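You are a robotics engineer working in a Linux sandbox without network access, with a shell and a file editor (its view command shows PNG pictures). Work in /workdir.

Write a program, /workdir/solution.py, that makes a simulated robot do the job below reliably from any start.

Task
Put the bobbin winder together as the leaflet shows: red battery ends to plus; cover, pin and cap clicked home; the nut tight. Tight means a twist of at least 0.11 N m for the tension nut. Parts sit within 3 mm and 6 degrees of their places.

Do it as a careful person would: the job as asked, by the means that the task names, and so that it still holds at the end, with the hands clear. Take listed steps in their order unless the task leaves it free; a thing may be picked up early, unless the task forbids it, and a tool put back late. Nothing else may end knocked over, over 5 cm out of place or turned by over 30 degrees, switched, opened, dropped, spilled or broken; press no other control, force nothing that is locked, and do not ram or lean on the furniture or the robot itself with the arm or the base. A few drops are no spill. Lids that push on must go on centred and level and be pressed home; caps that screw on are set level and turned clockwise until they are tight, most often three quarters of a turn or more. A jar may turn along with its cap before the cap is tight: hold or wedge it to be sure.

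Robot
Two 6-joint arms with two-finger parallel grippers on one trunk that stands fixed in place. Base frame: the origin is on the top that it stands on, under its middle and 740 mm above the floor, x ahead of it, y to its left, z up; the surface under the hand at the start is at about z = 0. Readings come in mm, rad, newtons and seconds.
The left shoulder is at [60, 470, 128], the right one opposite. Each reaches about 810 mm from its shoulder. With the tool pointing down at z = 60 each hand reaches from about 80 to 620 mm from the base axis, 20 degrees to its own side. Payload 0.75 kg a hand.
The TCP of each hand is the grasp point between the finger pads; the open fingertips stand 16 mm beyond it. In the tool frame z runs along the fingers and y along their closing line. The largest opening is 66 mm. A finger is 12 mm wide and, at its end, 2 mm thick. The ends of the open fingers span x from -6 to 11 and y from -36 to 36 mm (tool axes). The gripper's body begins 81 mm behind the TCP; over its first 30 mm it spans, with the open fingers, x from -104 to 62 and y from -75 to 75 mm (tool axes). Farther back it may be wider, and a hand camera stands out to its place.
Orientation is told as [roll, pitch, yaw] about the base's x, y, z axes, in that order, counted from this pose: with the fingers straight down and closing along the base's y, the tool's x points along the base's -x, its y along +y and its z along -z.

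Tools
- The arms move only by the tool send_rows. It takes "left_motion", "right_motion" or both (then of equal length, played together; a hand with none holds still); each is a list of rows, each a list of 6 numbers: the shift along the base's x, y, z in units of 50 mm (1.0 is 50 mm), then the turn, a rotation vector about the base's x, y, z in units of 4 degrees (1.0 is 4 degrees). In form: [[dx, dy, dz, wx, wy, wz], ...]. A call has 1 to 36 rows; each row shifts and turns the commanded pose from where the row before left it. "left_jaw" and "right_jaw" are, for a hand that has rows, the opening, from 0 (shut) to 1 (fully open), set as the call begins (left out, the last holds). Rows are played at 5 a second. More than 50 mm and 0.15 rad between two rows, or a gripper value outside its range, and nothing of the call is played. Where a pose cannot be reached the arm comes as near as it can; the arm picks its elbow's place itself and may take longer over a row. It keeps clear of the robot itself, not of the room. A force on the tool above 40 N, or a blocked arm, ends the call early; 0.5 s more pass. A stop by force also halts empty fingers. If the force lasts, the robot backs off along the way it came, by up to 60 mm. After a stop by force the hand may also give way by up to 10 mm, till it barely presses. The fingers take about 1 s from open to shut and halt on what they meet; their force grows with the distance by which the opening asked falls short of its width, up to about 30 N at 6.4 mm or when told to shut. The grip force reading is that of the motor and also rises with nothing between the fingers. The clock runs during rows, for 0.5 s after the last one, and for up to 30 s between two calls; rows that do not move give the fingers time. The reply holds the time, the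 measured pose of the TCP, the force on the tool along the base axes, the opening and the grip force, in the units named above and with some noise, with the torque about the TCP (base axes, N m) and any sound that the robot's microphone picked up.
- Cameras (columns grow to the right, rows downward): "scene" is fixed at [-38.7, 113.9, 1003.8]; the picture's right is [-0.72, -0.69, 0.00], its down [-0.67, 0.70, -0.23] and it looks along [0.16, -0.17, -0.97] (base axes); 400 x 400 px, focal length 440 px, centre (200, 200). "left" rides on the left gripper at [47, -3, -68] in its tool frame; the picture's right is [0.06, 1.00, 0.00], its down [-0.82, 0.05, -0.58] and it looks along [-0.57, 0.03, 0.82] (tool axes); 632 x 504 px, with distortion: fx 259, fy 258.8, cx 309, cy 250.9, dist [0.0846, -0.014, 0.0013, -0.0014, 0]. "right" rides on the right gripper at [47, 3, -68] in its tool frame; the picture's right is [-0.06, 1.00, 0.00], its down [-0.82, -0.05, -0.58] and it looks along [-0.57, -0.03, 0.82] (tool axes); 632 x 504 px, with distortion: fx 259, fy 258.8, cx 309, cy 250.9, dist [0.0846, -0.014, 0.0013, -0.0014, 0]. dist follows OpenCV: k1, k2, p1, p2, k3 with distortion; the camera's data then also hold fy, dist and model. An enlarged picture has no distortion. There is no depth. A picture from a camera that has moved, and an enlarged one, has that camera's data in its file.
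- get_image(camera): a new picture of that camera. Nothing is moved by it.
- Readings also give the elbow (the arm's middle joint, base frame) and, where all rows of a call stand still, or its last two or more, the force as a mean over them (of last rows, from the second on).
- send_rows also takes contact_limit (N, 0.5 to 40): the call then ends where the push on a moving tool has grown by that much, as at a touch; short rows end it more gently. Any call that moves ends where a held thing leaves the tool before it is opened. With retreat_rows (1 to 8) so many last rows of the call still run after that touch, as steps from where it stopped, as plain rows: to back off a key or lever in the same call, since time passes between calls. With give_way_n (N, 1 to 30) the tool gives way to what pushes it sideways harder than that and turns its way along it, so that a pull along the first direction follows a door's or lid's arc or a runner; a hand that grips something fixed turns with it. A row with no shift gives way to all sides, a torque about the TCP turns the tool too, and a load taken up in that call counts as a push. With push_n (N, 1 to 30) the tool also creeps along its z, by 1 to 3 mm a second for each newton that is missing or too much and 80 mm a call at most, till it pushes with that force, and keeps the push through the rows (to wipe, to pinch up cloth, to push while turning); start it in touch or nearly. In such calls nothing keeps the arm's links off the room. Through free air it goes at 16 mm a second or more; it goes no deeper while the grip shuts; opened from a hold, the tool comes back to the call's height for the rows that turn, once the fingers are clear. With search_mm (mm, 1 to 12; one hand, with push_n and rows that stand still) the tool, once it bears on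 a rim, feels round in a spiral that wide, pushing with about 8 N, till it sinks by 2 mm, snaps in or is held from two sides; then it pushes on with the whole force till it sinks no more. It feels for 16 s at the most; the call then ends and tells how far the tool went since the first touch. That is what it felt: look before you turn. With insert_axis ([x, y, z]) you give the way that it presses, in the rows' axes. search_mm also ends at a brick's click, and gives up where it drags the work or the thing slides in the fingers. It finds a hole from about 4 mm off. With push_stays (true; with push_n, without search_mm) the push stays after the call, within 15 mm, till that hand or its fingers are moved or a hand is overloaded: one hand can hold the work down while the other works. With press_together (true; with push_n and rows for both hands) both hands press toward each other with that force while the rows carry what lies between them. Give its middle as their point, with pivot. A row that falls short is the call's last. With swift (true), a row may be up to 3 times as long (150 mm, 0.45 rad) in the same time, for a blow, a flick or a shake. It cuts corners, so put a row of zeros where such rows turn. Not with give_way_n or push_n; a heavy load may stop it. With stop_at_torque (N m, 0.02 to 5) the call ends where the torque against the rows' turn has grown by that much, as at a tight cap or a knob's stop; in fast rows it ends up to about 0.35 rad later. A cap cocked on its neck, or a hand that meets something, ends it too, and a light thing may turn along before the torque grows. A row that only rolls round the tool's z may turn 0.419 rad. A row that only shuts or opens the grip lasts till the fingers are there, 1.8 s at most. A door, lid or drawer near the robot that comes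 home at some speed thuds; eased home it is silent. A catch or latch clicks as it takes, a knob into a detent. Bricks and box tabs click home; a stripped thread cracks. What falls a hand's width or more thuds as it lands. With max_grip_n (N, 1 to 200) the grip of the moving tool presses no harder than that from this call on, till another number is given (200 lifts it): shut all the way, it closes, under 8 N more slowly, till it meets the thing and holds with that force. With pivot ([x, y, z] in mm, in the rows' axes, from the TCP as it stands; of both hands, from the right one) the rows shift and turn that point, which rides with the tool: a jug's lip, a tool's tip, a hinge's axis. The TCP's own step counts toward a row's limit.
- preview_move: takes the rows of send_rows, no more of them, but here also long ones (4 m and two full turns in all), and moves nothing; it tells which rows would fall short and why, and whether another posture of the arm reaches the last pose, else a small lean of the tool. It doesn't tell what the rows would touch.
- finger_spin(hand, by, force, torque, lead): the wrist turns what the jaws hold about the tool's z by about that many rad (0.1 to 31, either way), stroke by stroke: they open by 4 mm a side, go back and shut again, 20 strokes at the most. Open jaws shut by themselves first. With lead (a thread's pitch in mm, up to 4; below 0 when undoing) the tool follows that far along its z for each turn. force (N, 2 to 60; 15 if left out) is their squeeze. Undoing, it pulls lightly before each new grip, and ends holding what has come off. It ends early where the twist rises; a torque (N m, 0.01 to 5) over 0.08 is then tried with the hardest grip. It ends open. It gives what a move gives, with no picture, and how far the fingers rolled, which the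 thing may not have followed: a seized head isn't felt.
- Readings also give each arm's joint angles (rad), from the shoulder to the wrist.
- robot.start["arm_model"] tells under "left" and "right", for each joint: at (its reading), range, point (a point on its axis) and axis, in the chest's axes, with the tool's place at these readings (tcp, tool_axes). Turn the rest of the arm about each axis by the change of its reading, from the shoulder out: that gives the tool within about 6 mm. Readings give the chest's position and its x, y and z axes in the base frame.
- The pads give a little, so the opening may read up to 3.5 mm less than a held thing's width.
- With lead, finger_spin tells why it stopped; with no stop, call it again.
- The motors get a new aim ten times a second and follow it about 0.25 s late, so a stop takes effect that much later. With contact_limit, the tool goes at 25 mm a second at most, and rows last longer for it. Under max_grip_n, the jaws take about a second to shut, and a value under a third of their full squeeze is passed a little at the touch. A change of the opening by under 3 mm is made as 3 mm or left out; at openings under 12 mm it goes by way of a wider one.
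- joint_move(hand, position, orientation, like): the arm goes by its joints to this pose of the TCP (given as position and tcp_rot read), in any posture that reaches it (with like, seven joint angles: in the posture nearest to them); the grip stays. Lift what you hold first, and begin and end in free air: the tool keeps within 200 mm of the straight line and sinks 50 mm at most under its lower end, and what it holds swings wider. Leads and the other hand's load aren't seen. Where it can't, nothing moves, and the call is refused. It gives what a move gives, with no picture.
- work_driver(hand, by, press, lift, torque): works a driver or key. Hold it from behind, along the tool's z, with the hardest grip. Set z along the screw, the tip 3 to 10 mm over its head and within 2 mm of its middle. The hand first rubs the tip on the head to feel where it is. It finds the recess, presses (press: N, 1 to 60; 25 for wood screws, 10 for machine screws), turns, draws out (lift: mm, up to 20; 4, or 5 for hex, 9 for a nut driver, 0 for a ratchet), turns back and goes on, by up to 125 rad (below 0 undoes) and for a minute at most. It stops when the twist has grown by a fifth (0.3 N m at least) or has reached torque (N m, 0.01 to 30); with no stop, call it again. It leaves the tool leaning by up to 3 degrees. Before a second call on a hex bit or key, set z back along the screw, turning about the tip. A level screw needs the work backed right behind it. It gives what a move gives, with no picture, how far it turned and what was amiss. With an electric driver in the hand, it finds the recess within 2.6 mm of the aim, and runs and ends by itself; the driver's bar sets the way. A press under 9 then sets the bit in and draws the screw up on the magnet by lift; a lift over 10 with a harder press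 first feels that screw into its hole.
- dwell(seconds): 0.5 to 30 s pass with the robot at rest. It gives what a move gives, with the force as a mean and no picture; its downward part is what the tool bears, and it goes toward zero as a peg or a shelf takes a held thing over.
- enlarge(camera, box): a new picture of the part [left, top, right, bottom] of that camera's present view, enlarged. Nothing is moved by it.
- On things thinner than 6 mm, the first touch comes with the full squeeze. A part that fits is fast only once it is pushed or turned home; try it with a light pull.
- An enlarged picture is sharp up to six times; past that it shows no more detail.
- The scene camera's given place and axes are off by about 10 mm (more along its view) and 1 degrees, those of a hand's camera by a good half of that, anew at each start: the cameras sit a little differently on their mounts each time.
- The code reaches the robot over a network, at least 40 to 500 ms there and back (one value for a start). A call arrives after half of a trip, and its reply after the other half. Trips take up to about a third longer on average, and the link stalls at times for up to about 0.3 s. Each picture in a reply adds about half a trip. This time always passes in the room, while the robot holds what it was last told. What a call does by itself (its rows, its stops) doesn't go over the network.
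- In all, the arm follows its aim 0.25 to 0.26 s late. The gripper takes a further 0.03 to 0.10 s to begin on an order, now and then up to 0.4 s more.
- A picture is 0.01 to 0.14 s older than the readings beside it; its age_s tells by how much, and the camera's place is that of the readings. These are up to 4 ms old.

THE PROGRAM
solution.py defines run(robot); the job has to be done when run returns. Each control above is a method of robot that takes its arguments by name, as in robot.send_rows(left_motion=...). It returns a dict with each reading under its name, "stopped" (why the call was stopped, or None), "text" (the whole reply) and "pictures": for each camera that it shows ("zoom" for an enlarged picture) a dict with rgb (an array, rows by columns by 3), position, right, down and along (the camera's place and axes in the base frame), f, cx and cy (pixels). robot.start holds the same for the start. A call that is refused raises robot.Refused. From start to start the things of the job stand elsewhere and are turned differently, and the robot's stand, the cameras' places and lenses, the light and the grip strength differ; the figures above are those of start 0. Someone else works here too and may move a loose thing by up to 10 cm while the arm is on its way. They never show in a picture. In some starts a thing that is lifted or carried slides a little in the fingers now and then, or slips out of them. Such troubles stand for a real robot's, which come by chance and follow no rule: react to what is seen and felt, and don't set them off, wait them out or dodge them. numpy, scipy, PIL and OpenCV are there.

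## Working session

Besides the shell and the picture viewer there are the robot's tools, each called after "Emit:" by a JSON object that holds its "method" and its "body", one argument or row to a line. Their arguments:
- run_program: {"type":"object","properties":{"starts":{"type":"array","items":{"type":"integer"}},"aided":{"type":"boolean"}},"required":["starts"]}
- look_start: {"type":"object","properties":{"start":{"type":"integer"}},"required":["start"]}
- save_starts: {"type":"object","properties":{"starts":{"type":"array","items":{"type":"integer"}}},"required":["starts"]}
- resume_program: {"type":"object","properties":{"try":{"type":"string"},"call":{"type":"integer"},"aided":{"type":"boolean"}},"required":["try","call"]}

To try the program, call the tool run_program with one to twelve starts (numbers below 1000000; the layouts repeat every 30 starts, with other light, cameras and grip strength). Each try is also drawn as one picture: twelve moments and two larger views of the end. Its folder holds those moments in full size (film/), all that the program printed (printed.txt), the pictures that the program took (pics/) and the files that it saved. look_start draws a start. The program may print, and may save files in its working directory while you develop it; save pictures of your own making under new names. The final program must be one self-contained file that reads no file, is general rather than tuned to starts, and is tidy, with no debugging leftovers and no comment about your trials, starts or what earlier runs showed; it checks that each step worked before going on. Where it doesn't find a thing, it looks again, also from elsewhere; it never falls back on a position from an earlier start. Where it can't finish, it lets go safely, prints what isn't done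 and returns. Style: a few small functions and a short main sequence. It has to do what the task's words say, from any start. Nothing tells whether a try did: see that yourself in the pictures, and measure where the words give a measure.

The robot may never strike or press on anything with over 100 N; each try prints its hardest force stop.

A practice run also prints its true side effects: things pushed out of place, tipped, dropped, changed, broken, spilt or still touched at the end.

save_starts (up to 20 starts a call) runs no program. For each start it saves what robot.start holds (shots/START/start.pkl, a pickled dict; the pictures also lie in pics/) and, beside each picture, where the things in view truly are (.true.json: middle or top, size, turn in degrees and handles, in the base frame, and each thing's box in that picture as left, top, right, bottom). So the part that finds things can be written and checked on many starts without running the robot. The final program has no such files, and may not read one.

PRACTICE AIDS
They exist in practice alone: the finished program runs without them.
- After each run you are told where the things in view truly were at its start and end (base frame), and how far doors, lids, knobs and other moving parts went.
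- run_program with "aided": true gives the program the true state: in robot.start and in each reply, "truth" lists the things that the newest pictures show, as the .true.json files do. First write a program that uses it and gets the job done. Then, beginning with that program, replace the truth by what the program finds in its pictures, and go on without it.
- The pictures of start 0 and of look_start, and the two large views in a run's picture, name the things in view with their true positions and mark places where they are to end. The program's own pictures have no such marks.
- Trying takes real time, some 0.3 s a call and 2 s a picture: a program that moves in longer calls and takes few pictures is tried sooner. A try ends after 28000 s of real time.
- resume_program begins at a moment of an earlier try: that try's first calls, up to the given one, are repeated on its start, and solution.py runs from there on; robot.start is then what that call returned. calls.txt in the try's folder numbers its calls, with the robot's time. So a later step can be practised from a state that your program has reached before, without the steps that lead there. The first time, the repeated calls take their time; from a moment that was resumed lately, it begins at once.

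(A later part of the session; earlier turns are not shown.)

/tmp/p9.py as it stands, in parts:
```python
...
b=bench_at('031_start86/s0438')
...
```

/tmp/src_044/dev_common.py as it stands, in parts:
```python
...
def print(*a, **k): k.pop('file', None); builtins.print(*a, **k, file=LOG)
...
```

Emit:
{"method": "run_program", "body": {
  "starts": [139,143,144,145,146,147,148,149,150,151,152,153],
  "aided": false
}}

```text
start 139: the program ran to its end; ended at 1227 s after 786 calls; force stops 0; side effects: none; picture: runs/044_start139/film.png
truly, at the start (base frame, mm): bobbin winder body middle [192.0, 147.0, 42.0], turned -84.0 degrees; battery middle [155.0, -55.0, 15.0], turned 141.0 degrees; battery middle [100.0, -56.0, 15.0], turned 141.0 degrees; spool rest middle [281.0, -109.0, 19.0], turned -89.0 degrees; piecing thread spool middle [328.0, 139.0, 28.0], turned -23.0 degrees; tension disc middle [215.0, -45.0, 18.0], turned -89.0 degrees; tension disc middle [215.0, -95.0, 18.0], turned -89.0 degrees; large bobbin middle [217.0, -245.0, 20.0], turned -89.0 degrees; battery cover middle [127.0, -196.0, 18.0], turned -89.0 degrees; spool pin middle [282.0, -244.0, 57.0], turned -89.0 degrees; spool cap middle [333.0, -191.0, 15.0], turned 120.0 degrees; tension nut middle [217.0, -195.0, 16.0], turned -89.0 degrees; bobbin winder leaflet middle [473.0, 56.0, 133.0], turned -90.0 degrees; grey parts tray middle [191.0, -145.0, 13.0], turned -89.0 degrees
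truly, at the end (base frame, mm): bobbin winder body middle [184.0, 218.0, 42.0], turned -85.0 degrees; spool rest middle [187.0, 298.0, 54.0], turned 111.0 degrees; piecing thread spool middle [187.0, 298.0, 85.0], turned 88.0 degrees; tension disc middle [150.0, 219.0, 52.0], turned 20.0 degrees; large bobbin middle [158.0, 140.0, 52.0], turned -9.0 degrees; battery cover middle [224.0, 181.0, 46.0], turned 95.0 degrees; spool cap middle [187.0, 298.0, 121.0], turned 159.0 degrees; tension nut middle [150.0, 220.0, 75.0], turned -61.0 degrees; grey parts tray middle [191.0, -145.0, 13.0], turned -89.0 degrees; bobbin winder leaflet middle [473.0, 56.0, 133.0], turned -90.0 degrees
The bobbin winder is put together.

start 143: the program ran to its end; ended at 1271 s after 784 calls; force stops 0; side effects: none; picture: runs/044_start143/film.png
truly, at the start (base frame, mm): bobbin winder body middle [208.0, 211.0, 42.0], turned -133.0 degrees; battery middle [249.0, -55.0, 15.0], turned 141.0 degrees; battery middle [194.0, -55.0, 15.0], turned 141.0 degrees; spool rest middle [374.0, -110.0, 19.0], turned -90.0 degrees; piecing thread spool middle [405.0, 53.0, 28.0], turned -30.0 degrees; tension disc middle [309.0, -45.0, 18.0], turned -90.0 degrees; tension disc middle [309.0, -95.0, 18.0], turned -90.0 degrees; tension spring middle [267.0, -116.0, 15.0], turned -28.0 degrees; large bobbin middle [308.0, -245.0, 20.0], turned -90.0 degrees; battery cover middle [218.0, -195.0, 18.0], turned -90.0 degrees; spool pin middle [373.0, -245.0, 57.0], turned -90.0 degrees; spool cap middle [371.0, -176.0, 16.0], turned -34.0 degrees; tension nut middle [308.0, -195.0, 16.0], turned -90.0 degrees; bobbin winder leaflet middle [565.0, 19.0, 133.0], turned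 -87.0 degrees; grey parts tray middle [284.0, -145.0, 13.0], turned -90.0 degrees
truly, at the end (base frame, mm): bobbin winder body middle [208.0, 212.0, 42.0], turned -134.0 degrees; spool rest middle [271.0, 262.0, 54.0], turned -74.0 degrees; piecing thread spool middle [271.0, 262.0, 85.0], turned 16.0 degrees; tension disc middle [186.0, 239.0, 48.0], turned 1.0 degrees; tension disc middle [187.0, 239.0, 52.0], turned 1.0 degrees; tension spring middle [187.0, 239.0, 61.0], turned -12.0 degrees; large bobbin middle [131.0, 181.0, 52.0], turned 107.0 degrees; battery cover middle [206.0, 158.0, 46.0], turned 47.0 degrees; spool cap middle [271.0, 262.0, 121.0], turned -56.0 degrees; tension nut middle [187.0, 239.0, 75.0], turned -39.0 degrees; grey parts tray middle [283.0, -144.0, 13.0], turned -90.0 degrees
Trying again: the second battery was not caught.
Trying again: the nut is not where it was.
The bobbin winder is put together.

start 144: the program ran to its end; ended at 1319 s after 844 calls; force stops 0; side effects: none; picture: runs/044_start144/film.png
truly, at the start (base frame, mm): bobbin winder body middle [165.0, 171.0, 42.0], turned -176.0 degrees; battery middle [209.0, -50.0, 15.0], turned 158.0 degrees; battery middle [154.0, -50.0, 15.0], turned 158.0 degrees; spool rest middle [334.0, -105.0, 19.0], turned -90.0 degrees; piecing thread spool middle [92.0, -138.0, 28.0], turned -109.0 degrees; tension disc middle [269.0, -40.0, 18.0], turned -90.0 degrees; tension disc middle [269.0, -90.0, 18.0], turned -90.0 degrees; tension spring middle [243.0, -142.0, 15.0], turned 23.0 degrees; large bobbin middle [269.0, -240.0, 20.0], turned -90.0 degrees; battery cover middle [179.0, -190.0, 18.0], turned -90.0 degrees; spool pin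 middle [334.0, -240.0, 57.0], turned -90.0 degrees; spool cap middle [334.0, -40.0, 23.0], turned -90.0 degrees; tension nut middle [247.0, -186.0, 16.0], turned -177.0 degrees; bobbin winder leaflet middle [530.0, 15.0, 133.0], turned -91.0 degrees; grey parts tray middle [244.0, -140.0, 13.0], turned -90.0 degrees
truly, at the end (base frame, mm): bobbin winder body middle [164.0, 172.0, 42.0], turned -175.0 degrees; spool rest middle [246.0, 169.0, 54.0], turned -86.0 degrees; piecing thread spool middle [245.0, 168.0, 85.0], turned -164.0 degrees; tension disc middle [166.0, 206.0, 48.0], turned -160.0 degrees; tension disc middle [167.0, 207.0, 52.0], turned -131.0 degrees; tension spring middle [166.0, 207.0, 61.0], turned 22.0 degrees; large bobbin middle [86.0, 200.0, 52.0], turned -85.0 degrees; battery cover middle [127.0, 133.0, 46.0], turned -175.0 degrees; spool cap middle [245.0, 169.0, 121.0], turned 169.0 degrees; tension nut middle [166.0, 207.0, 75.0], turned 135.0 degrees; grey parts tray middle [243.0, -139.0, 13.0], turned -90.0 degrees; bobbin winder leaflet middle [530.0, 15.0, 133.0], turned -91.0 degrees
Trying again: the second battery is not where it was.
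Trying again: the left arm cannot go straight there.
The bobbin winder is put together.

start 145: the program ran to its end; ended at 1668 s after 927 calls; force stops 0; side effects: none; picture: runs/044_start145/film.png
truly, at the start (base frame, mm): bobbin winder body middle [189.0, 139.0, 42.0], turned -114.0 degrees; battery middle [159.0, -100.0, 15.0], turned 148.0 degrees; battery middle [104.0, -100.0, 15.0], turned 148.0 degrees; spool rest middle [284.0, -155.0, 19.0], turned -90.0 degrees; piecing thread spool middle [292.0, -244.0, 36.0], turned -79.0 degrees; tension disc middle [219.0, -90.0, 18.0], turned -90.0 degrees; tension disc middle [219.0, -140.0, 18.0], turned -90.0 degrees; tension spring middle [175.0, -248.0, 15.0], turned 176.0 degrees; large bobbin middle [219.0, -290.0, 20.0], turned -90.0 degrees; battery cover middle [129.0, -240.0, 18.0], turned -90.0 degrees; spool pin middle [284.0, -290.0, 57.0], turned -90.0 degrees; spool cap middle [368.0, -334.0, 8.0], turned -112.0 degrees; tension nut middle [204.0, -185.0, 16.0], turned 126.0 degrees; bobbin winder leaflet middle [473.0, -50.0, 133.0], turned -90.0 degrees; grey parts tray middle [194.0, -190.0, 13.0], turned -90.0 degrees
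truly, at the end (base frame, mm): bobbin winder body middle [187.0, 141.0, 42.0], turned -115.0 degrees; spool rest middle [230.0, 210.0, 54.0], turned -83.0 degrees; piecing thread spool middle [230.0, 210.0, 85.0], turned -102.0 degrees; tension disc middle [158.0, 159.0, 48.0], turned -67.0 degrees; tension disc middle [158.0, 159.0, 52.0], turned 140.0 degrees; tension spring middle [157.0, 160.0, 61.0], turned -131.0 degrees; large bobbin middle [125.0, 87.0, 52.0], turned 21.0 degrees; battery cover middle [203.0, 90.0, 46.0], turned 66.0 degrees; spool cap middle [229.0, 209.0, 121.0], turned -100.0 degrees; tension nut middle [158.0, 160.0, 75.0], turned -134.0 degrees; grey parts tray middle [194.0, -189.0, 13.0], turned -90.0 degrees; bobbin winder leaflet middle [473.0, -50.0, 133.0], turned -90.0 degrees
Trying again: the right arm was stopped.
Trying again: the second battery has slipped out.
Trying again: the bobbin is not where it was.
The bobbin winder is put together.

start 146: the program ran to its end; ended at 1316 s after 861 calls; force stops 0; side effects: none; picture: runs/044_start146/film.png
truly, at the start (base frame, mm): bobbin winder body middle [236.0, 162.0, 42.0], turned -83.0 degrees; battery middle [268.0, -53.0, 15.0], turned 172.0 degrees; battery middle [213.0, -55.0, 15.0], turned 172.0 degrees; spool rest middle [395.0, -104.0, 19.0], turned -88.0 degrees; piecing thread spool middle [411.0, 49.0, 28.0], turned 52.0 degrees; tension disc middle [328.0, -41.0, 18.0], turned -88.0 degrees; tension disc middle [329.0, -91.0, 18.0], turned -88.0 degrees; tension spring middle [324.0, -200.0, 15.0], turned -110.0 degrees; large bobbin middle [334.0, -241.0, 20.0], turned -88.0 degrees; battery cover middle [30.0, -150.0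, 10.0], turned 94.0 degrees; spool pin middle [399.0, -239.0, 57.0], turned -88.0 degrees; spool cap middle [393.0, 134.0, 8.0], turned -116.0 degrees; tension nut middle [260.0, -136.0, 16.0], turned -62.0 degrees; grey parts tray middle [306.0, -142.0, 13.0], turned -88.0 degrees; bobbin winder leaflet middle [574.0, 48.0, 133.0], turned -92.0 degrees
truly, at the end (base frame, mm): bobbin winder body middle [235.0, 161.0, 42.0], turned -83.0 degrees; spool rest middle [235.0, 242.0, 54.0], turned -84.0 degrees; piecing thread spool middle [235.0, 242.0, 85.0], turned -106.0 degrees; tension disc middle [201.0, 161.0, 48.0], turned 142.0 degrees; tension disc middle [200.0, 161.0, 52.0], turned 68.0 degrees; tension spring middle [201.0, 161.0, 61.0], turned 6.0 degrees; large bobbin middle [211.0, 82.0, 52.0], turned 7.0 degrees; battery cover middle [276.0, 126.0, 46.0], turned 97.0 degrees; spool cap middle [235.0, 241.0, 121.0], turned -107.0 degrees; tension nut middle [201.0, 162.0, 75.0], turned -108.0 degrees; grey parts tray middle [305.0, -142.0, 13.0], turned -88.0 degrees; bobbin winder leaflet middle [574.0, 48.0, 133.0], turned -92.0 degrees
The bobbin winder is put together.

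start 147: the program ran to its end; ended at 1473 s after 884 calls; force stops 0; side effects: none; picture: runs/044_start147/film.png
truly, at the start (base frame, mm): bobbin winder body middle [154.0, 189.0, 42.0], turned -98.0 degrees; battery middle [159.0, -50.0, 15.0], turned 133.0 degrees; battery middle [104.0, -50.0, 15.0], turned 133.0 degrees; spool rest middle [284.0, -105.0, 19.0], turned -90.0 degrees; piecing thread spool middle [298.0, -364.0, 28.0], turned 128.0 degrees; tension disc middle [219.0, -40.0, 18.0], turned -90.0 degrees; tension disc middle [219.0, -90.0, 18.0], turned -90.0 degrees; large bobbin middle [219.0, -240.0, 20.0], turned -90.0 degrees; battery cover middle [129.0, -190.0, 18.0], turned -90.0 degrees; spool pin middle [284.0, -240.0, 57.0], turned -90.0 degrees; spool cap middle [293.0, 141.0, 8.0], turned 136.0 degrees; tension nut middle [219.0, -190.0, 16.0], turned -90.0 degrees; bobbin winder leaflet middle [458.0, -16.0, 133.0], turned -86.0 degrees; grey parts tray middle [194.0, -140.0, 13.0], turned -90.0 degrees
truly, at the end (base frame, mm): bobbin winder body middle [181.0, 191.0, 42.0], turned -137.0 degrees; spool rest middle [247.0, 238.0, 54.0], turned 118.0 degrees; piecing thread spool middle [246.0, 238.0, 85.0], turned -174.0 degrees; tension disc middle [162.0, 219.0, 48.0], turned -138.0 degrees; tension disc middle [162.0, 219.0, 52.0], turned -123.0 degrees; large bobbin middle [103.0, 164.0, 52.0], turned 12.0 degrees; battery cover middle [176.0, 137.0, 46.0], turned -137.0 degrees; spool cap middle [246.0, 238.0, 121.0], turned -165.0 degrees; tension nut middle [161.0, 219.0, 75.0], turned -133.0 degrees; grey parts tray middle [194.0, -140.0, 13.0], turned -90.0 degrees; bobbin winder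 leaflet middle [458.0, -16.0, 133.0], turned -86.0 degrees
Trying again: the body is not where it was.
Trying again: the left arm was stopped.
Trying again: the second disc has slipped out.
The bobbin winder is put together.

start 148: the program ran to its end; ended at 1232 s after 764 calls; force stops 0; side effects: none; picture: runs/044_start148/film.png
truly, at the start (base frame, mm): bobbin winder body middle [266.0, 176.0, 42.0], turned -140.0 degrees; battery middle [251.0, -50.0, 15.0], turned 143.0 degrees; battery middle [196.0, -47.0, 15.0], turned 143.0 degrees; spool rest middle [374.0, -110.0, 19.0], turned -92.0 degrees; piecing thread spool middle [440.0, -28.0, 28.0], turned 88.0 degrees; tension disc middle [311.0, -42.0, 18.0], turned -92.0 degrees; tension disc middle [309.0, -92.0, 18.0], turned -92.0 degrees; tension spring middle [307.0, -142.0, 15.0], turned -92.0 degrees; large bobbin middle [303.0, -242.0, 20.0], turned -92.0 degrees; battery cover middle [219.0, -169.0, 18.0], turned -51.0 degrees; spool pin middle [368.0, -245.0, 57.0], turned -92.0 degrees; spool cap middle [383.0, -333.0, 8.0], turned -158.0 degrees; tension nut middle [327.0, -194.0, 16.0], turned -7.0 degrees; grey parts tray middle [282.0, -141.0, 13.0], turned -92.0 degrees; bobbin winder leaflet middle [572.0, -4.0, 133.0], turned -90.0 degrees
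truly, at the end (base frame, mm): bobbin winder body middle [265.0, 177.0, 42.0], turned -140.0 degrees; spool rest middle [334.0, 221.0, 54.0], turned -65.0 degrees; piecing thread spool middle [333.0, 221.0, 85.0], turned -125.0 degrees; tension disc middle [248.0, 207.0, 48.0], turned 160.0 degrees; tension disc middle [248.0, 207.0, 52.0], turned 70.0 degrees; large bobbin middle [186.0, 156.0, 52.0], turned -108.0 degrees; battery cover middle [257.0, 124.0, 46.0], turned 40.0 degrees; spool cap middle [333.0, 221.0, 121.0], turned -31.0 degrees; tension nut middle [247.0, 207.0, 75.0], turned 69.0 degrees; grey parts tray middle [282.0, -141.0, 13.0], turned -92.0 degrees
The bobbin winder is put together.

start 149: the program ran to its end; ended at 2134 s after 1278 calls; force stops 0; side effects: none; picture: runs/044_start149/film.png
truly, at the start (base frame, mm): bobbin winder body middle [162.0, 147.0, 42.0], turned 75.0 degrees; battery middle [158.0, -111.0, 15.0], turned 172.0 degrees; battery middle [103.0, -113.0, 15.0], turned 172.0 degrees; spool rest middle [285.0, -160.0, 19.0], turned -88.0 degrees; piecing thread spool middle [306.0, 91.0, 28.0], turned 63.0 degrees; tension disc middle [218.0, -98.0, 18.0], turned -88.0 degrees; tension disc middle [220.0, -148.0, 18.0], turned -88.0 degrees; tension spring middle [203.0, -191.0, 15.0], turned -79.0 degrees; large bobbin middle [226.0, -298.0, 20.0], turned -88.0 degrees; battery cover middle [134.0, -252.0, 18.0], turned -88.0 degrees; spool pin middle [291.0, -295.0, 57.0], turned -88.0 degrees; spool cap middle [286.0, -65.0, 19.0], turned 85.0 degrees; tension nut middle [243.0, -231.0, 16.0], turned 53.0 degrees; bobbin winder leaflet middle [478.0, -67.0, 133.0], turned -93.0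 degrees; grey parts tray middle [197.0, -199.0, 13.0], turned -88.0 degrees
truly, at the end (base frame, mm): bobbin winder body middle [162.0, 147.0, 42.0], turned 75.0 degrees; spool rest middle [132.0, 72.0, 54.0], turned -121.0 degrees; piecing thread spool middle [132.0, 72.0, 85.0], turned -43.0 degrees; tension disc middle [194.0, 133.0, 48.0], turned -90.0 degrees; tension disc middle [195.0, 133.0, 52.0], turned 165.0 degrees; tension spring middle [195.0, 134.0, 61.0], turned -121.0 degrees; large bobbin middle [214.0, 211.0, 52.0], turned 89.0 degrees; battery cover middle [138.0, 195.0, 46.0], turned 75.0 degrees; spool pin middle [132.0, 72.0, 85.0], turned 137.0 degrees; spool cap middle [132.0, 72.0, 121.0], turned 40.0 degrees; tension nut middle [194.0, 134.0, 75.0], turned -117.0 degrees; grey parts tray middle [197.0, -199.0, 13.0], turned -88.0 degrees; bobbin winder leaflet middle [478.0, -67.0, 133.0], turned -93.0 degrees
Trying again: the left arm cannot go straight there.
Trying again: the cover does not go into its seat.
Trying again: the left arm cannot go straight down there.
The bobbin winder is put together.

start 150: the program ran to its end; ended at 1430 s after 816 calls; force stops 0; side effects: none; picture: runs/044_start150/film.png
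truly, at the start (base frame, mm): bobbin winder body middle [186.0, 194.0, 42.0], turned 137.0 degrees; battery middle [159.0, -50.0, 15.0], turned 116.0 degrees; battery middle [104.0, -50.0, 15.0], turned 116.0 degrees; spool rest middle [284.0, -105.0, 19.0], turned -90.0 degrees; piecing thread spool middle [358.0, -263.0, 28.0], turned 8.0 degrees; tension disc middle [219.0, -40.0, 18.0], turned -90.0 degrees; tension disc middle [219.0, -90.0, 18.0], turned -90.0 degrees; large bobbin middle [219.0, -240.0, 20.0], turned -90.0 degrees; battery cover middle [129.0, -190.0, 18.0], turned -90.0 degrees; spool pin middle [284.0, -240.0, 57.0], turned -90.0 degrees; spool cap middle [112.0, -300.0, 13.0], turned -151.0 degrees; tension nut middle [219.0, -190.0, 16.0], turned -90.0 degrees; bobbin winder leaflet middle [451.0, 4.0, 133.0], turned -92.0 degrees; grey parts tray middle [194.0, -140.0, 13.0], turned -90.0 degrees
truly, at the end (base frame, mm): bobbin winder body middle [187.0, 195.0, 42.0], turned 137.0 degrees; spool rest middle [239.0, 132.0, 54.0], turned 62.0 degrees; piecing thread spool middle [239.0, 133.0, 85.0], turned 160.0 degrees; tension disc middle [214.0, 216.0, 48.0], turned -28.0 degrees; tension disc middle [214.0, 216.0, 52.0], turned 76.0 degrees; tension spring middle [214.0, 216.0, 61.0], turned 15.0 degrees; large bobbin middle [155.0, 270.0, 52.0], turned 167.0 degrees; battery cover middle [133.0, 196.0, 46.0], turned -43.0 degrees; spool cap middle [239.0, 133.0, 121.0], turned 152.0 degrees; tension nut middle [214.0, 216.0, 75.0], turned 56.0 degrees; grey parts tray middle [194.0, -140.0, 13.0], turned -90.0 degrees; bobbin winder leaflet middle [451.0, 4.0, 133.0], turned -92.0 degrees
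The bobbin winder is put together.

start 151: the program ran to its end; ended at 1363 s after 913 calls; force stops 0; side effects: none; picture: runs/044_start151/film.png
truly, at the start (base frame, mm): bobbin winder body middle [270.0, 117.0, 42.0], turned -158.0 degrees; battery middle [209.0, -150.0, 15.0], turned 148.0 degrees; battery middle [154.0, -150.0, 15.0], turned 148.0 degrees; spool rest middle [334.0, -205.0, 19.0], turned -90.0 degrees; piecing thread spool middle [8.0, -218.0, 28.0], turned -25.0 degrees; tension disc middle [269.0, -140.0, 18.0], turned -90.0 degrees; tension disc middle [269.0, -190.0, 18.0], turned -90.0 degrees; large bobbin middle [269.0, -340.0, 20.0], turned -90.0 degrees; battery cover middle [180.0, -257.0, 18.0], turned 72.0 degrees; spool pin middle [334.0, -340.0, 57.0], turned -90.0 degrees; spool cap middle [146.0, -50.0, 8.0], turned 91.0 degrees; tension nut middle [269.0, -290.0, 16.0], turned -90.0 degrees; grey parts tray middle [244.0, -240.0, 13.0], turned -90.0 degrees; bobbin winder leaflet middle [528.0, -61.0, 133.0], turned -92.0 degrees
truly, at the end (base frame, mm): bobbin winder body middle [270.0, 118.0, 42.0], turned -158.0 degrees; spool rest middle [348.0, 139.0, 54.0], turned -157.0 degrees; piecing thread spool middle [348.0, 138.0, 85.0], turned -1.0 degrees; tension disc middle [262.0, 151.0, 52.0], turned -69.0 degrees; large bobbin middle [188.0, 121.0, 52.0], turned 173.0 degrees; battery cover middle [246.0, 70.0, 46.0], turned 22.0 degrees; spool cap middle [348.0, 138.0, 121.0], turned 144.0 degrees; tension nut middle [262.0, 151.0, 75.0], turned -46.0 degrees; grey parts tray middle [244.0, -240.0, 13.0], turned -90.0 degrees; bobbin winder leaflet middle [528.0, -61.0, 133.0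], turned -92.0 degrees
Trying again: the cover is not where it was.
The bobbin winder is put together.

start 152: the program ran to its end; ended at 1324 s after 808 calls; force stops 0; side effects: none; picture: runs/044_start152/film.png
truly, at the start (base frame, mm): bobbin winder body middle [256.0, 173.0, 42.0], turned -70.0 degrees; battery middle [228.0, -56.0, 15.0], turned 126.0 degrees; battery middle [174.0, -61.0, 15.0], turned 126.0 degrees; spool rest middle [358.0, -99.0, 19.0], turned -85.0 degrees; piecing thread spool middle [543.0, -290.0, 28.0], turned 107.0 degrees; tension disc middle [287.0, -40.0, 18.0], turned -85.0 degrees; tension disc middle [292.0, -90.0, 18.0], turned -85.0 degrees; tension spring middle [311.0, -192.0, 15.0], turned -75.0 degrees; large bobbin middle [306.0, -239.0, 20.0], turned -85.0 degrees; battery cover middle [213.0, -221.0, 18.0], turned 96.0 degrees; spool pin middle [371.0, -233.0, 57.0], turned -85.0 degrees; spool cap middle [119.0, -151.0, 8.0], turned -49.0 degrees; tension nut middle [252.0, -170.0, 16.0], turned -90.0 degrees; grey parts tray middle [272.0, -142.0, 13.0], turned -85.0 degrees; bobbin winder leaflet middle [557.0, 0.0, 133.0], turned -84.0 degrees
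truly, at the end (base frame, mm): bobbin winder body middle [253.0, 174.0, 42.0], turned -71.0 degrees; spool rest middle [237.0, 253.0, 54.0], turned -86.0 degrees; piecing thread spool middle [237.0, 253.0, 85.0], turned -100.0 degrees; tension disc middle [219.0, 168.0, 48.0], turned -116.0 degrees; tension disc middle [219.0, 168.0, 52.0], turned -40.0 degrees; tension spring middle [220.0, 167.0, 61.0], turned 120.0 degrees; large bobbin middle [245.0, 92.0, 52.0], turned 19.0 degrees; battery cover middle [300.0, 148.0, 46.0], turned 109.0 degrees; spool cap middle [236.0, 253.0, 121.0], turned -63.0 degrees; tension nut middle [219.0, 168.0, 75.0], turned -46.0 degrees; grey parts tray middle [271.0, -141.0, 13.0], turned -84.0 degrees
The bobbin winder is put together.

start 153: the program ran to its end; ended at 1651 s after 990 calls; force stops 0; side effects: none; picture: runs/044_start153/film.png
truly, at the start (base frame, mm): bobbin winder body middle [157.0, 205.0, 42.0], turned -63.0 degrees; battery middle [159.0, -50.0, 15.0], turned 157.0 degrees; battery middle [104.0, -50.0, 15.0], turned 157.0 degrees; spool rest middle [284.0, -105.0, 19.0], turned -90.0 degrees; piecing thread spool middle [390.0, -204.0, 28.0], turned -165.0 degrees; tension disc middle [219.0, -40.0, 18.0], turned -90.0 degrees; tension disc middle [219.0, -90.0, 18.0], turned -90.0 degrees; tension spring middle [174.0, -128.0, 15.0], turned -122.0 degrees; large bobbin middle [219.0, -240.0, 20.0], turned -90.0 degrees; battery cover middle [129.0, -190.0, 18.0], turned -90.0 degrees; spool pin middle [284.0, -240.0, 57.0], turned -90.0 degrees; spool cap middle [257.0, -21.0, 18.0], turned -179.0 degrees; tension nut middle [175.0, -191.0, 16.0], turned 70.0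 degrees; bobbin winder leaflet middle [448.0, 70.0, 133.0], turned -91.0 degrees; grey parts tray middle [194.0, -140.0, 13.0], turned -90.0 degrees
truly, at the end (base frame, mm): bobbin winder body middle [190.0, 214.0, 42.0], turned -56.0 degrees; spool rest middle [154.0, 285.0, 54.0], turned 93.0 degrees; piecing thread spool middle [154.0, 285.0, 85.0], turned 3.0 degrees; tension disc middle [160.0, 200.0, 52.0], turned 109.0 degrees; large bobbin middle [203.0, 132.0, 52.0], turned -11.0 degrees; battery cover middle [243.0, 201.0, 46.0], turned -56.0 degrees; spool cap middle [154.0, 285.0, 121.0], turned -71.0 degrees; tension nut middle [159.0, 199.0, 75.0], turned 38.0 degrees; grey parts tray middle [194.0, -140.0, 13.0], turned -90.0 degrees; bobbin winder leaflet middle [448.0, 70.0, 133.0], turned -91.0 degrees
Trying again: the body is not where it was.
Trying again: the spring is not where it was.
The bobbin winder is put together.
```

```bash
cd /workdir && md5sum solution.py runs/044_start153/solution.py && python - <<'EOF'
import numpy as np
# start: body (x, y, yaw), then true end middles of rest, spool, cap, nut, bobbin, cover (with its turn)
E = {139: ((184,218,-85),(187,298),(187,298),(187,298),(150,220),(158,140),(224,181,95)),
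143: ((208,212,-134),(271,262),(271,262),(271,262),(187,239),(131,181),(206,158,47)),
144: ((164,172,-175),(246,169),(245,168),(245,169),(166,207),(86,200),(127,133,-175)),
145: ((187,141,-115),(230,210),(230,210),(229,209),(158,160),(125,87),(203,90,66)),
146: ((235,161,-83),(235,242),(235,242),(235,241),(201,162),(211,82),(276,126,97)),
147: ((181,191,-137),(247,238),(246,238),(246,238),(161,219),(103,164),(176,137,-137)),
148: ((265,177,-140),(334,221),(333,221),(333,221),(247,207),(186,156),(257,124,40)),
149: ((162,147,75),(132,72),(132,72),(132,72),(194,134),(214,211),(138,195,75)),
150: ((187,195,137),(239,132),(239,133),(239,133),(214,216),(155,270),(133,196,-43)),
151: ((270,118,-158),(348,139),(348,138),(348,138),(262,151),(188,121),(246,70,22)),
152: ((253,174,-71),(237,253),(237,253),(236,253),(219,168),(245,92),(300,148,109)),
153: ((190,214,-56),(154,285),(154,285),(154,285),(159,199),(203,132),(243,201,-56))}
due = [(-80,10)]*3 + [(-5,-34), (75,-34), (40,36)]
for s, (b, *P) in E.items():
    a = np.radians(b[2]); R = np.array([[np.cos(a), np.sin(a)], [-np.sin(a), np.cos(a)]])
    print(s, [round(float(np.linalg.norm(R @ (np.array(p[:2]) - b[:2]) - d)), 1) for p, d in zip(P, due)], 'cover turn', (P[-1][2] - b[2] + 90) % 180 - 90)
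EOF
python - <<'EOF'
import glob, cv2, numpy as np
tiles = []
for s in (139,143,144,145,146,147,148,149,150,151,152,153):
    best = None
    for f in sorted(glob.glob(f'/workdir/runs/044_start{s}/pics/*_left.png'), key=lambda f: int(f.split('/')[-1].split('_')[0]))[8:]:
        im = cv2.imread(f); l = np.log(im.astype(float) + 12); t = -l[..., 2] + .5 * l[..., 1] + .5 * l[..., 0]
        if (t[20:200, 270:350] > .25).mean() > .6: break
        prev = f
    # the check picture of the second battery is the last zoom before the cover is fetched
    n = int(prev.split('/')[-1].split('_')[0])
    z = [g for g in sorted(glob.glob(f'/workdir/runs/044_start{s}/pics/*_zoom.png'), key=lambda f: int(f.split('/')[-1].split('_')[0])) if int(g.split('/')[-1].split('_')[0]) > n][1]
    im = cv2.resize(cv2.imread(z), (400, 320), interpolation=cv2.INTER_AREA); cv2.putText(im, f'{s} {z.split("/")[-1]}', (4, 16), 0, .55, (0, 255, 255), 1, cv2.LINE_AA); tiles.append(im)
cv2.imwrite('/tmp/m1.png', np.vstack([np.hstack(tiles[i:i + 4]) for i in (0, 4, 8)]))
EOF
```

```text
bec466eacff4cd756e65b28f97ffd48b  solution.py
bec466eacff4cd756e65b28f97ffd48b  runs/044_start153/solution.py
139 [0.6, 0.6, 0.6, 0.3, 1.4, 0.7] cover turn 0
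143 [0.6, 0.6, 0.6, 0.2, 0.8, 0.2] cover turn 1
144 [1.4, 1.1, 0.4, 0.7, 0.7, 0.5] cover turn 0
145 [0.7, 0.7, 0.9, 0.3, 0.6, 0.5] cover turn 1
146 [0.4, 0.4, 0.6, 0.4, 0.7, 0.5] cover turn 0
147 [0.7, 0.4, 0.4, 0.5, 0.7, 0.5] cover turn 0
148 [1.3, 0.4, 0.4, 0.7, 1.2, 0.6] cover turn 0
149 [0.5, 0.5, 0.5, 0.8, 0.4, 0.4] cover turn 0
150 [1.2, 0.3, 0.3, 0.5, 1.1, 0.2] cover turn 0
151 [0.3, 0.7, 0.7, 0.4, 0.5, 0.5] cover turn 0
152 [0.6, 0.6, 0.4, 0.4, 0.3, 0.1] cover turn 0
153 [1.0, 1.0, 1.0, 0.1, 1.1, 0.8] cover turn 0
```

View /tmp/m1.png

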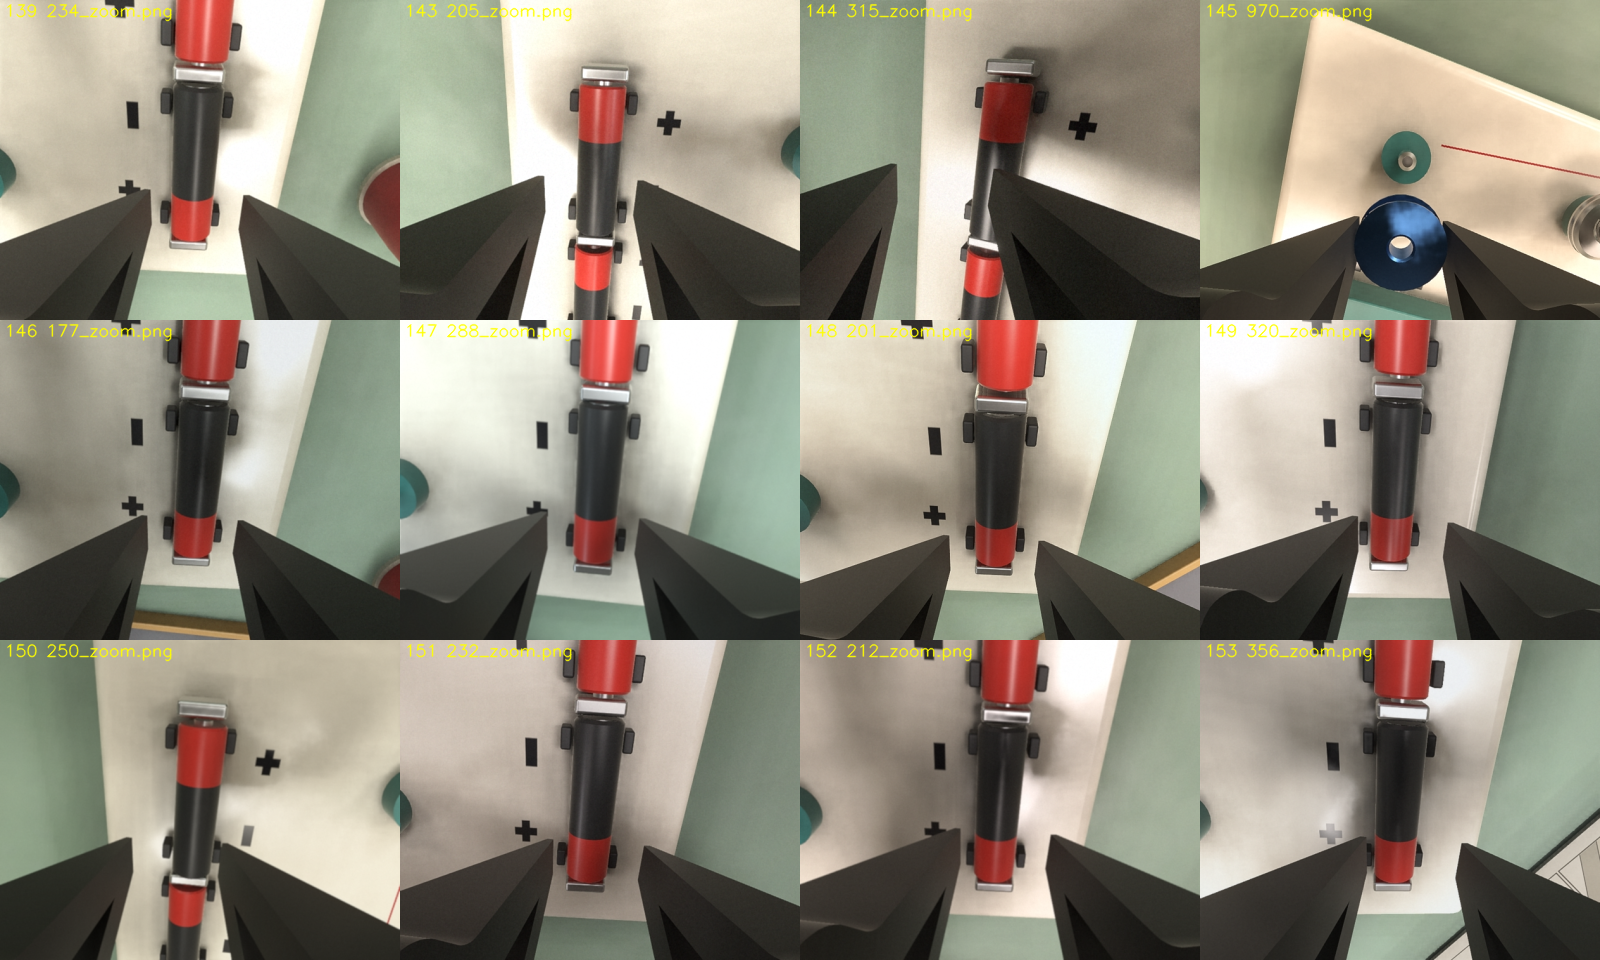

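View /workdir/runs/044_start147/film.png

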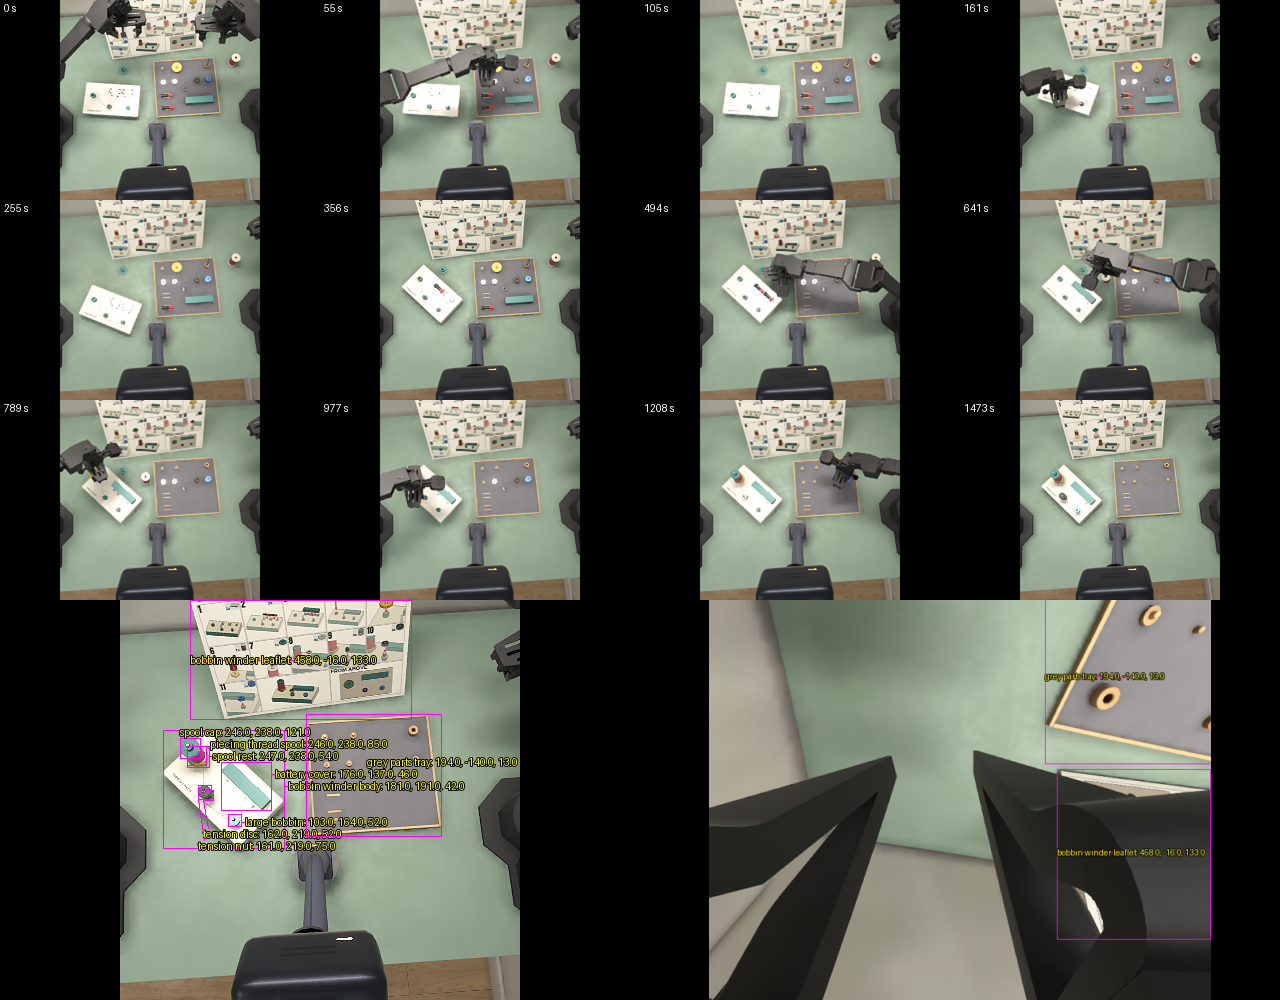

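```bash
cd /workdir && md5sum solution.py && wc -l solution.py && ls -d */ | head -50 && ls -d */*044* 2>/dev/null | head -20; find . -maxdepth 3 -type d -name '*145*' | head
```

```text
bec466eacff4cd756e65b28f97ffd48b  solution.py
1733 solution.py
__pycache__/
dev/
pics/
runs/
shots/
src/
start0/
tools/
view/
runs/044_start139
runs/044_start143
runs/044_start144
runs/044_start145
runs/044_start146
runs/044_start147
runs/044_start148
runs/044_start149
runs/044_start150
runs/044_start151
runs/044_start152
runs/044_start153
./runs/044_start145
```

```bash
cd /workdir/runs/044_start145 && ls && cat printed.txt | head -60 && ls pics | grep png | head -120 && grep -n -i "image\|enlarge" calls.txt | head -80
```

```text
calls.txt
film
film.png
pics
printed.txt
solution.py
Trying again: the right arm was stopped.
Trying again: the second battery has slipped out.
Trying again: the bobbin is not where it was.
The bobbin winder is put together.
000_left.png
000_right.png
000_scene.png
005_right.png
006_zoom.png
011_left.png
012_zoom.png
013_scene.png
017_left.png
021_left.png
025_left.png
029_left.png
033_left.png
037_left.png
044_right.png
048_right.png
052_right.png
056_right.png
060_right.png
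064_right.png
068_zoom.png
069_scene.png
070_zoom.png
071_zoom.png
073_zoom.png
074_zoom.png
075_zoom.png
076_zoom.png
077_zoom.png
078_zoom.png
079_zoom.png
080_zoom.png
081_zoom.png
082_zoom.png
083_zoom.png
085_zoom.png
086_zoom.png
087_zoom.png
088_zoom.png
089_zoom.png
091_zoom.png
092_zoom.png
093_zoom.png
094_zoom.png
095_zoom.png
096_zoom.png
098_zoom.png
099_zoom.png
100_zoom.png
101_zoom.png
102_zoom.png
103_zoom.png
104_zoom.png
106_zoom.png
107_zoom.png
108_zoom.png
109_zoom.png
113_zoom.png
123_zoom.png
137_zoom.png
150_zoom.png
152_left.png
153_zoom.png
176_zoom.png
182_zoom.png
198_zoom.png
201_zoom.png
211_zoom.png
225_zoom.png
237_zoom.png
239_left.png
240_zoom.png
258_zoom.png
264_zoom.png
276_zoom.png
290_zoom.png
301_zoom.png
303_left.png
304_zoom.png
392_zoom.png
398_zoom.png
407_zoom.png
418_zoom.png
427_zoom.png
429_zoom.png
455_zoom.png
466_zoom.png
468_left.png
469_zoom.png
489_zoom.png
492_zoom.png
501_zoom.png
503_left.png
504_zoom.png
505_zoom.png
540_zoom.png
543_zoom.png
554_zoom.png
556_left.png
557_zoom.png
558_zoom.png
591_zoom.png
597_zoom.png
606_zoom.png
618_zoom.png
629_zoom.png
631_left.png
632_zoom.png
633_zoom.png
656_zoom.png
660_zoom.png
670_zoom.png
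672_left.png
673_zoom.png
674_zoom.png
697_zoom.png
701_zoom.png
710_zoom.png
712_left.png
713_zoom.png
4:4 5.4 s get_image
5:5 5.9 s enlarge
9:9 14.6 s get_image
10:10 15.0 s enlarge
11:11 15.6 s get_image
14:14 29.2 s get_image
17:17 34.8 s get_image
20:20 41.9 s get_image
23:23 46.1 s get_image
26:26 55.6 s get_image
29:29 61.3 s get_image
34:34 73.4 s get_image
37:37 78.7 s get_image
40:40 86.0 s get_image
43:43 91.8 s get_image
46:46 99.0 s get_image
49:49 108.7 s get_image
52:52 115.3 s enlarge
53:53 116.2 s get_image
54:54 122.3 s enlarge
55:55 122.8 s enlarge
56:56 123.4 s enlarge
57:57 124.2 s enlarge
58:58 124.7 s enlarge
59:59 125.3 s enlarge
60:60 125.9 s enlarge
61:61 126.4 s enlarge
62:62 127.0 s enlarge
63:63 127.5 s enlarge
64:64 128.1 s enlarge
65:65 128.7 s enlarge
66:66 130.9 s enlarge
67:67 132.7 s enlarge
68:68 134.4 s enlarge
69:69 135.8 s enlarge
70:70 137.6 s enlarge
71:71 139.4 s enlarge
72:72 140.8 s enlarge
73:73 142.2 s enlarge
74:74 143.4 s enlarge
75:75 144.6 s enlarge
76:76 146.2 s enlarge
77:77 147.9 s enlarge
78:78 149.2 s enlarge
79:79 150.4 s enlarge
80:80 152.3 s enlarge
81:81 153.3 s enlarge
82:82 154.6 s enlarge
83:83 155.7 s enlarge
84:84 156.8 s enlarge
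85:85 158.7 s enlarge
86:86 159.2 s enlarge
87:87 159.8 s enlarge
88:88 160.4 s enlarge
91:91 168.9 s enlarge
100:100 185.8 s enlarge
112:112 210.8 s enlarge
123:123 229.1 s enlarge
125:125 231.8 s get_image
126:126 232.3 s enlarge
147:147 263.1 s enlarge
152:152 278.1 s enlarge
166:166 308.2 s enlarge
169:169 318.2 s enlarge
178:178 336.8 s enlarge
190:190 363.0 s enlarge
201:201 386.9 s enlarge
203:203 389.6 s get_image
204:204 390.1 s enlarge
221:221 413.7 s enlarge
226:226 439.2 s enlarge
237:237 461.3 s enlarge
250:250 493.5 s enlarge
260:260 511.2 s enlarge
262:262 514.1 s get_image
263:263 514.6 s enlarge
348:348 627.2 s enlarge
353:353 638.6 s enlarge
362:362 655.6 s enlarge
372:372 675.3 s enlarge
```

```bash
cd /workdir && python3 - <<'E'
from PIL import Image, ImageDraw
d='runs/044_start145/pics/'
names=['152_left','153_zoom','239_left','240_zoom','258_zoom','264_zoom','276_zoom','290_zoom']
W=420
M=Image.new('RGB',(4*W,2*W))
for i,n in enumerate(names):
    im=Image.open(d+n+'.png').convert('RGB'); im.thumbnail((W,W))
    ImageDraw.Draw(im).text((4,4),n,fill=(255,255,0))
    M.paste(im,((i%4)*W,(i//4)*W))
M.save('view/m145.png')
E
grep -H "" runs/044_start*/printed.txt | cut -c1-170
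```

```text
runs/044_start139/printed.txt:The bobbin winder is put together.
runs/044_start143/printed.txt:Trying again: the second battery was not caught.
runs/044_start143/printed.txt:Trying again: the nut is not where it was.
runs/044_start143/printed.txt:The bobbin winder is put together.
runs/044_start144/printed.txt:Trying again: the second battery is not where it was.
runs/044_start144/printed.txt:Trying again: the left arm cannot go straight there.
runs/044_start144/printed.txt:The bobbin winder is put together.
runs/044_start145/printed.txt:Trying again: the right arm was stopped.
runs/044_start145/printed.txt:Trying again: the second battery has slipped out.
runs/044_start145/printed.txt:Trying again: the bobbin is not where it was.
runs/044_start145/printed.txt:The bobbin winder is put together.
runs/044_start146/printed.txt:The bobbin winder is put together.
runs/044_start147/printed.txt:Trying again: the body is not where it was.
runs/044_start147/printed.txt:Trying again: the left arm was stopped.
runs/044_start147/printed.txt:Trying again: the second disc has slipped out.
runs/044_start147/printed.txt:The bobbin winder is put together.
runs/044_start148/printed.txt:The bobbin winder is put together.
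runs/044_start149/printed.txt:Trying again: the left arm cannot go straight there.
runs/044_start149/printed.txt:Trying again: the cover does not go into its seat.
runs/044_start149/printed.txt:Trying again: the left arm cannot go straight down there.
runs/044_start149/printed.txt:The bobbin winder is put together.
runs/044_start150/printed.txt:The bobbin winder is put together.
runs/044_start151/printed.txt:Trying again: the cover is not where it was.
runs/044_start151/printed.txt:The bobbin winder is put together.
runs/044_start152/printed.txt:The bobbin winder is put together.
runs/044_start153/printed.txt:Trying again: the body is not where it was.
runs/044_start153/printed.txt:Trying again: the spring is not where it was.
runs/044_start153/printed.txt:The bobbin winder is put together.
```

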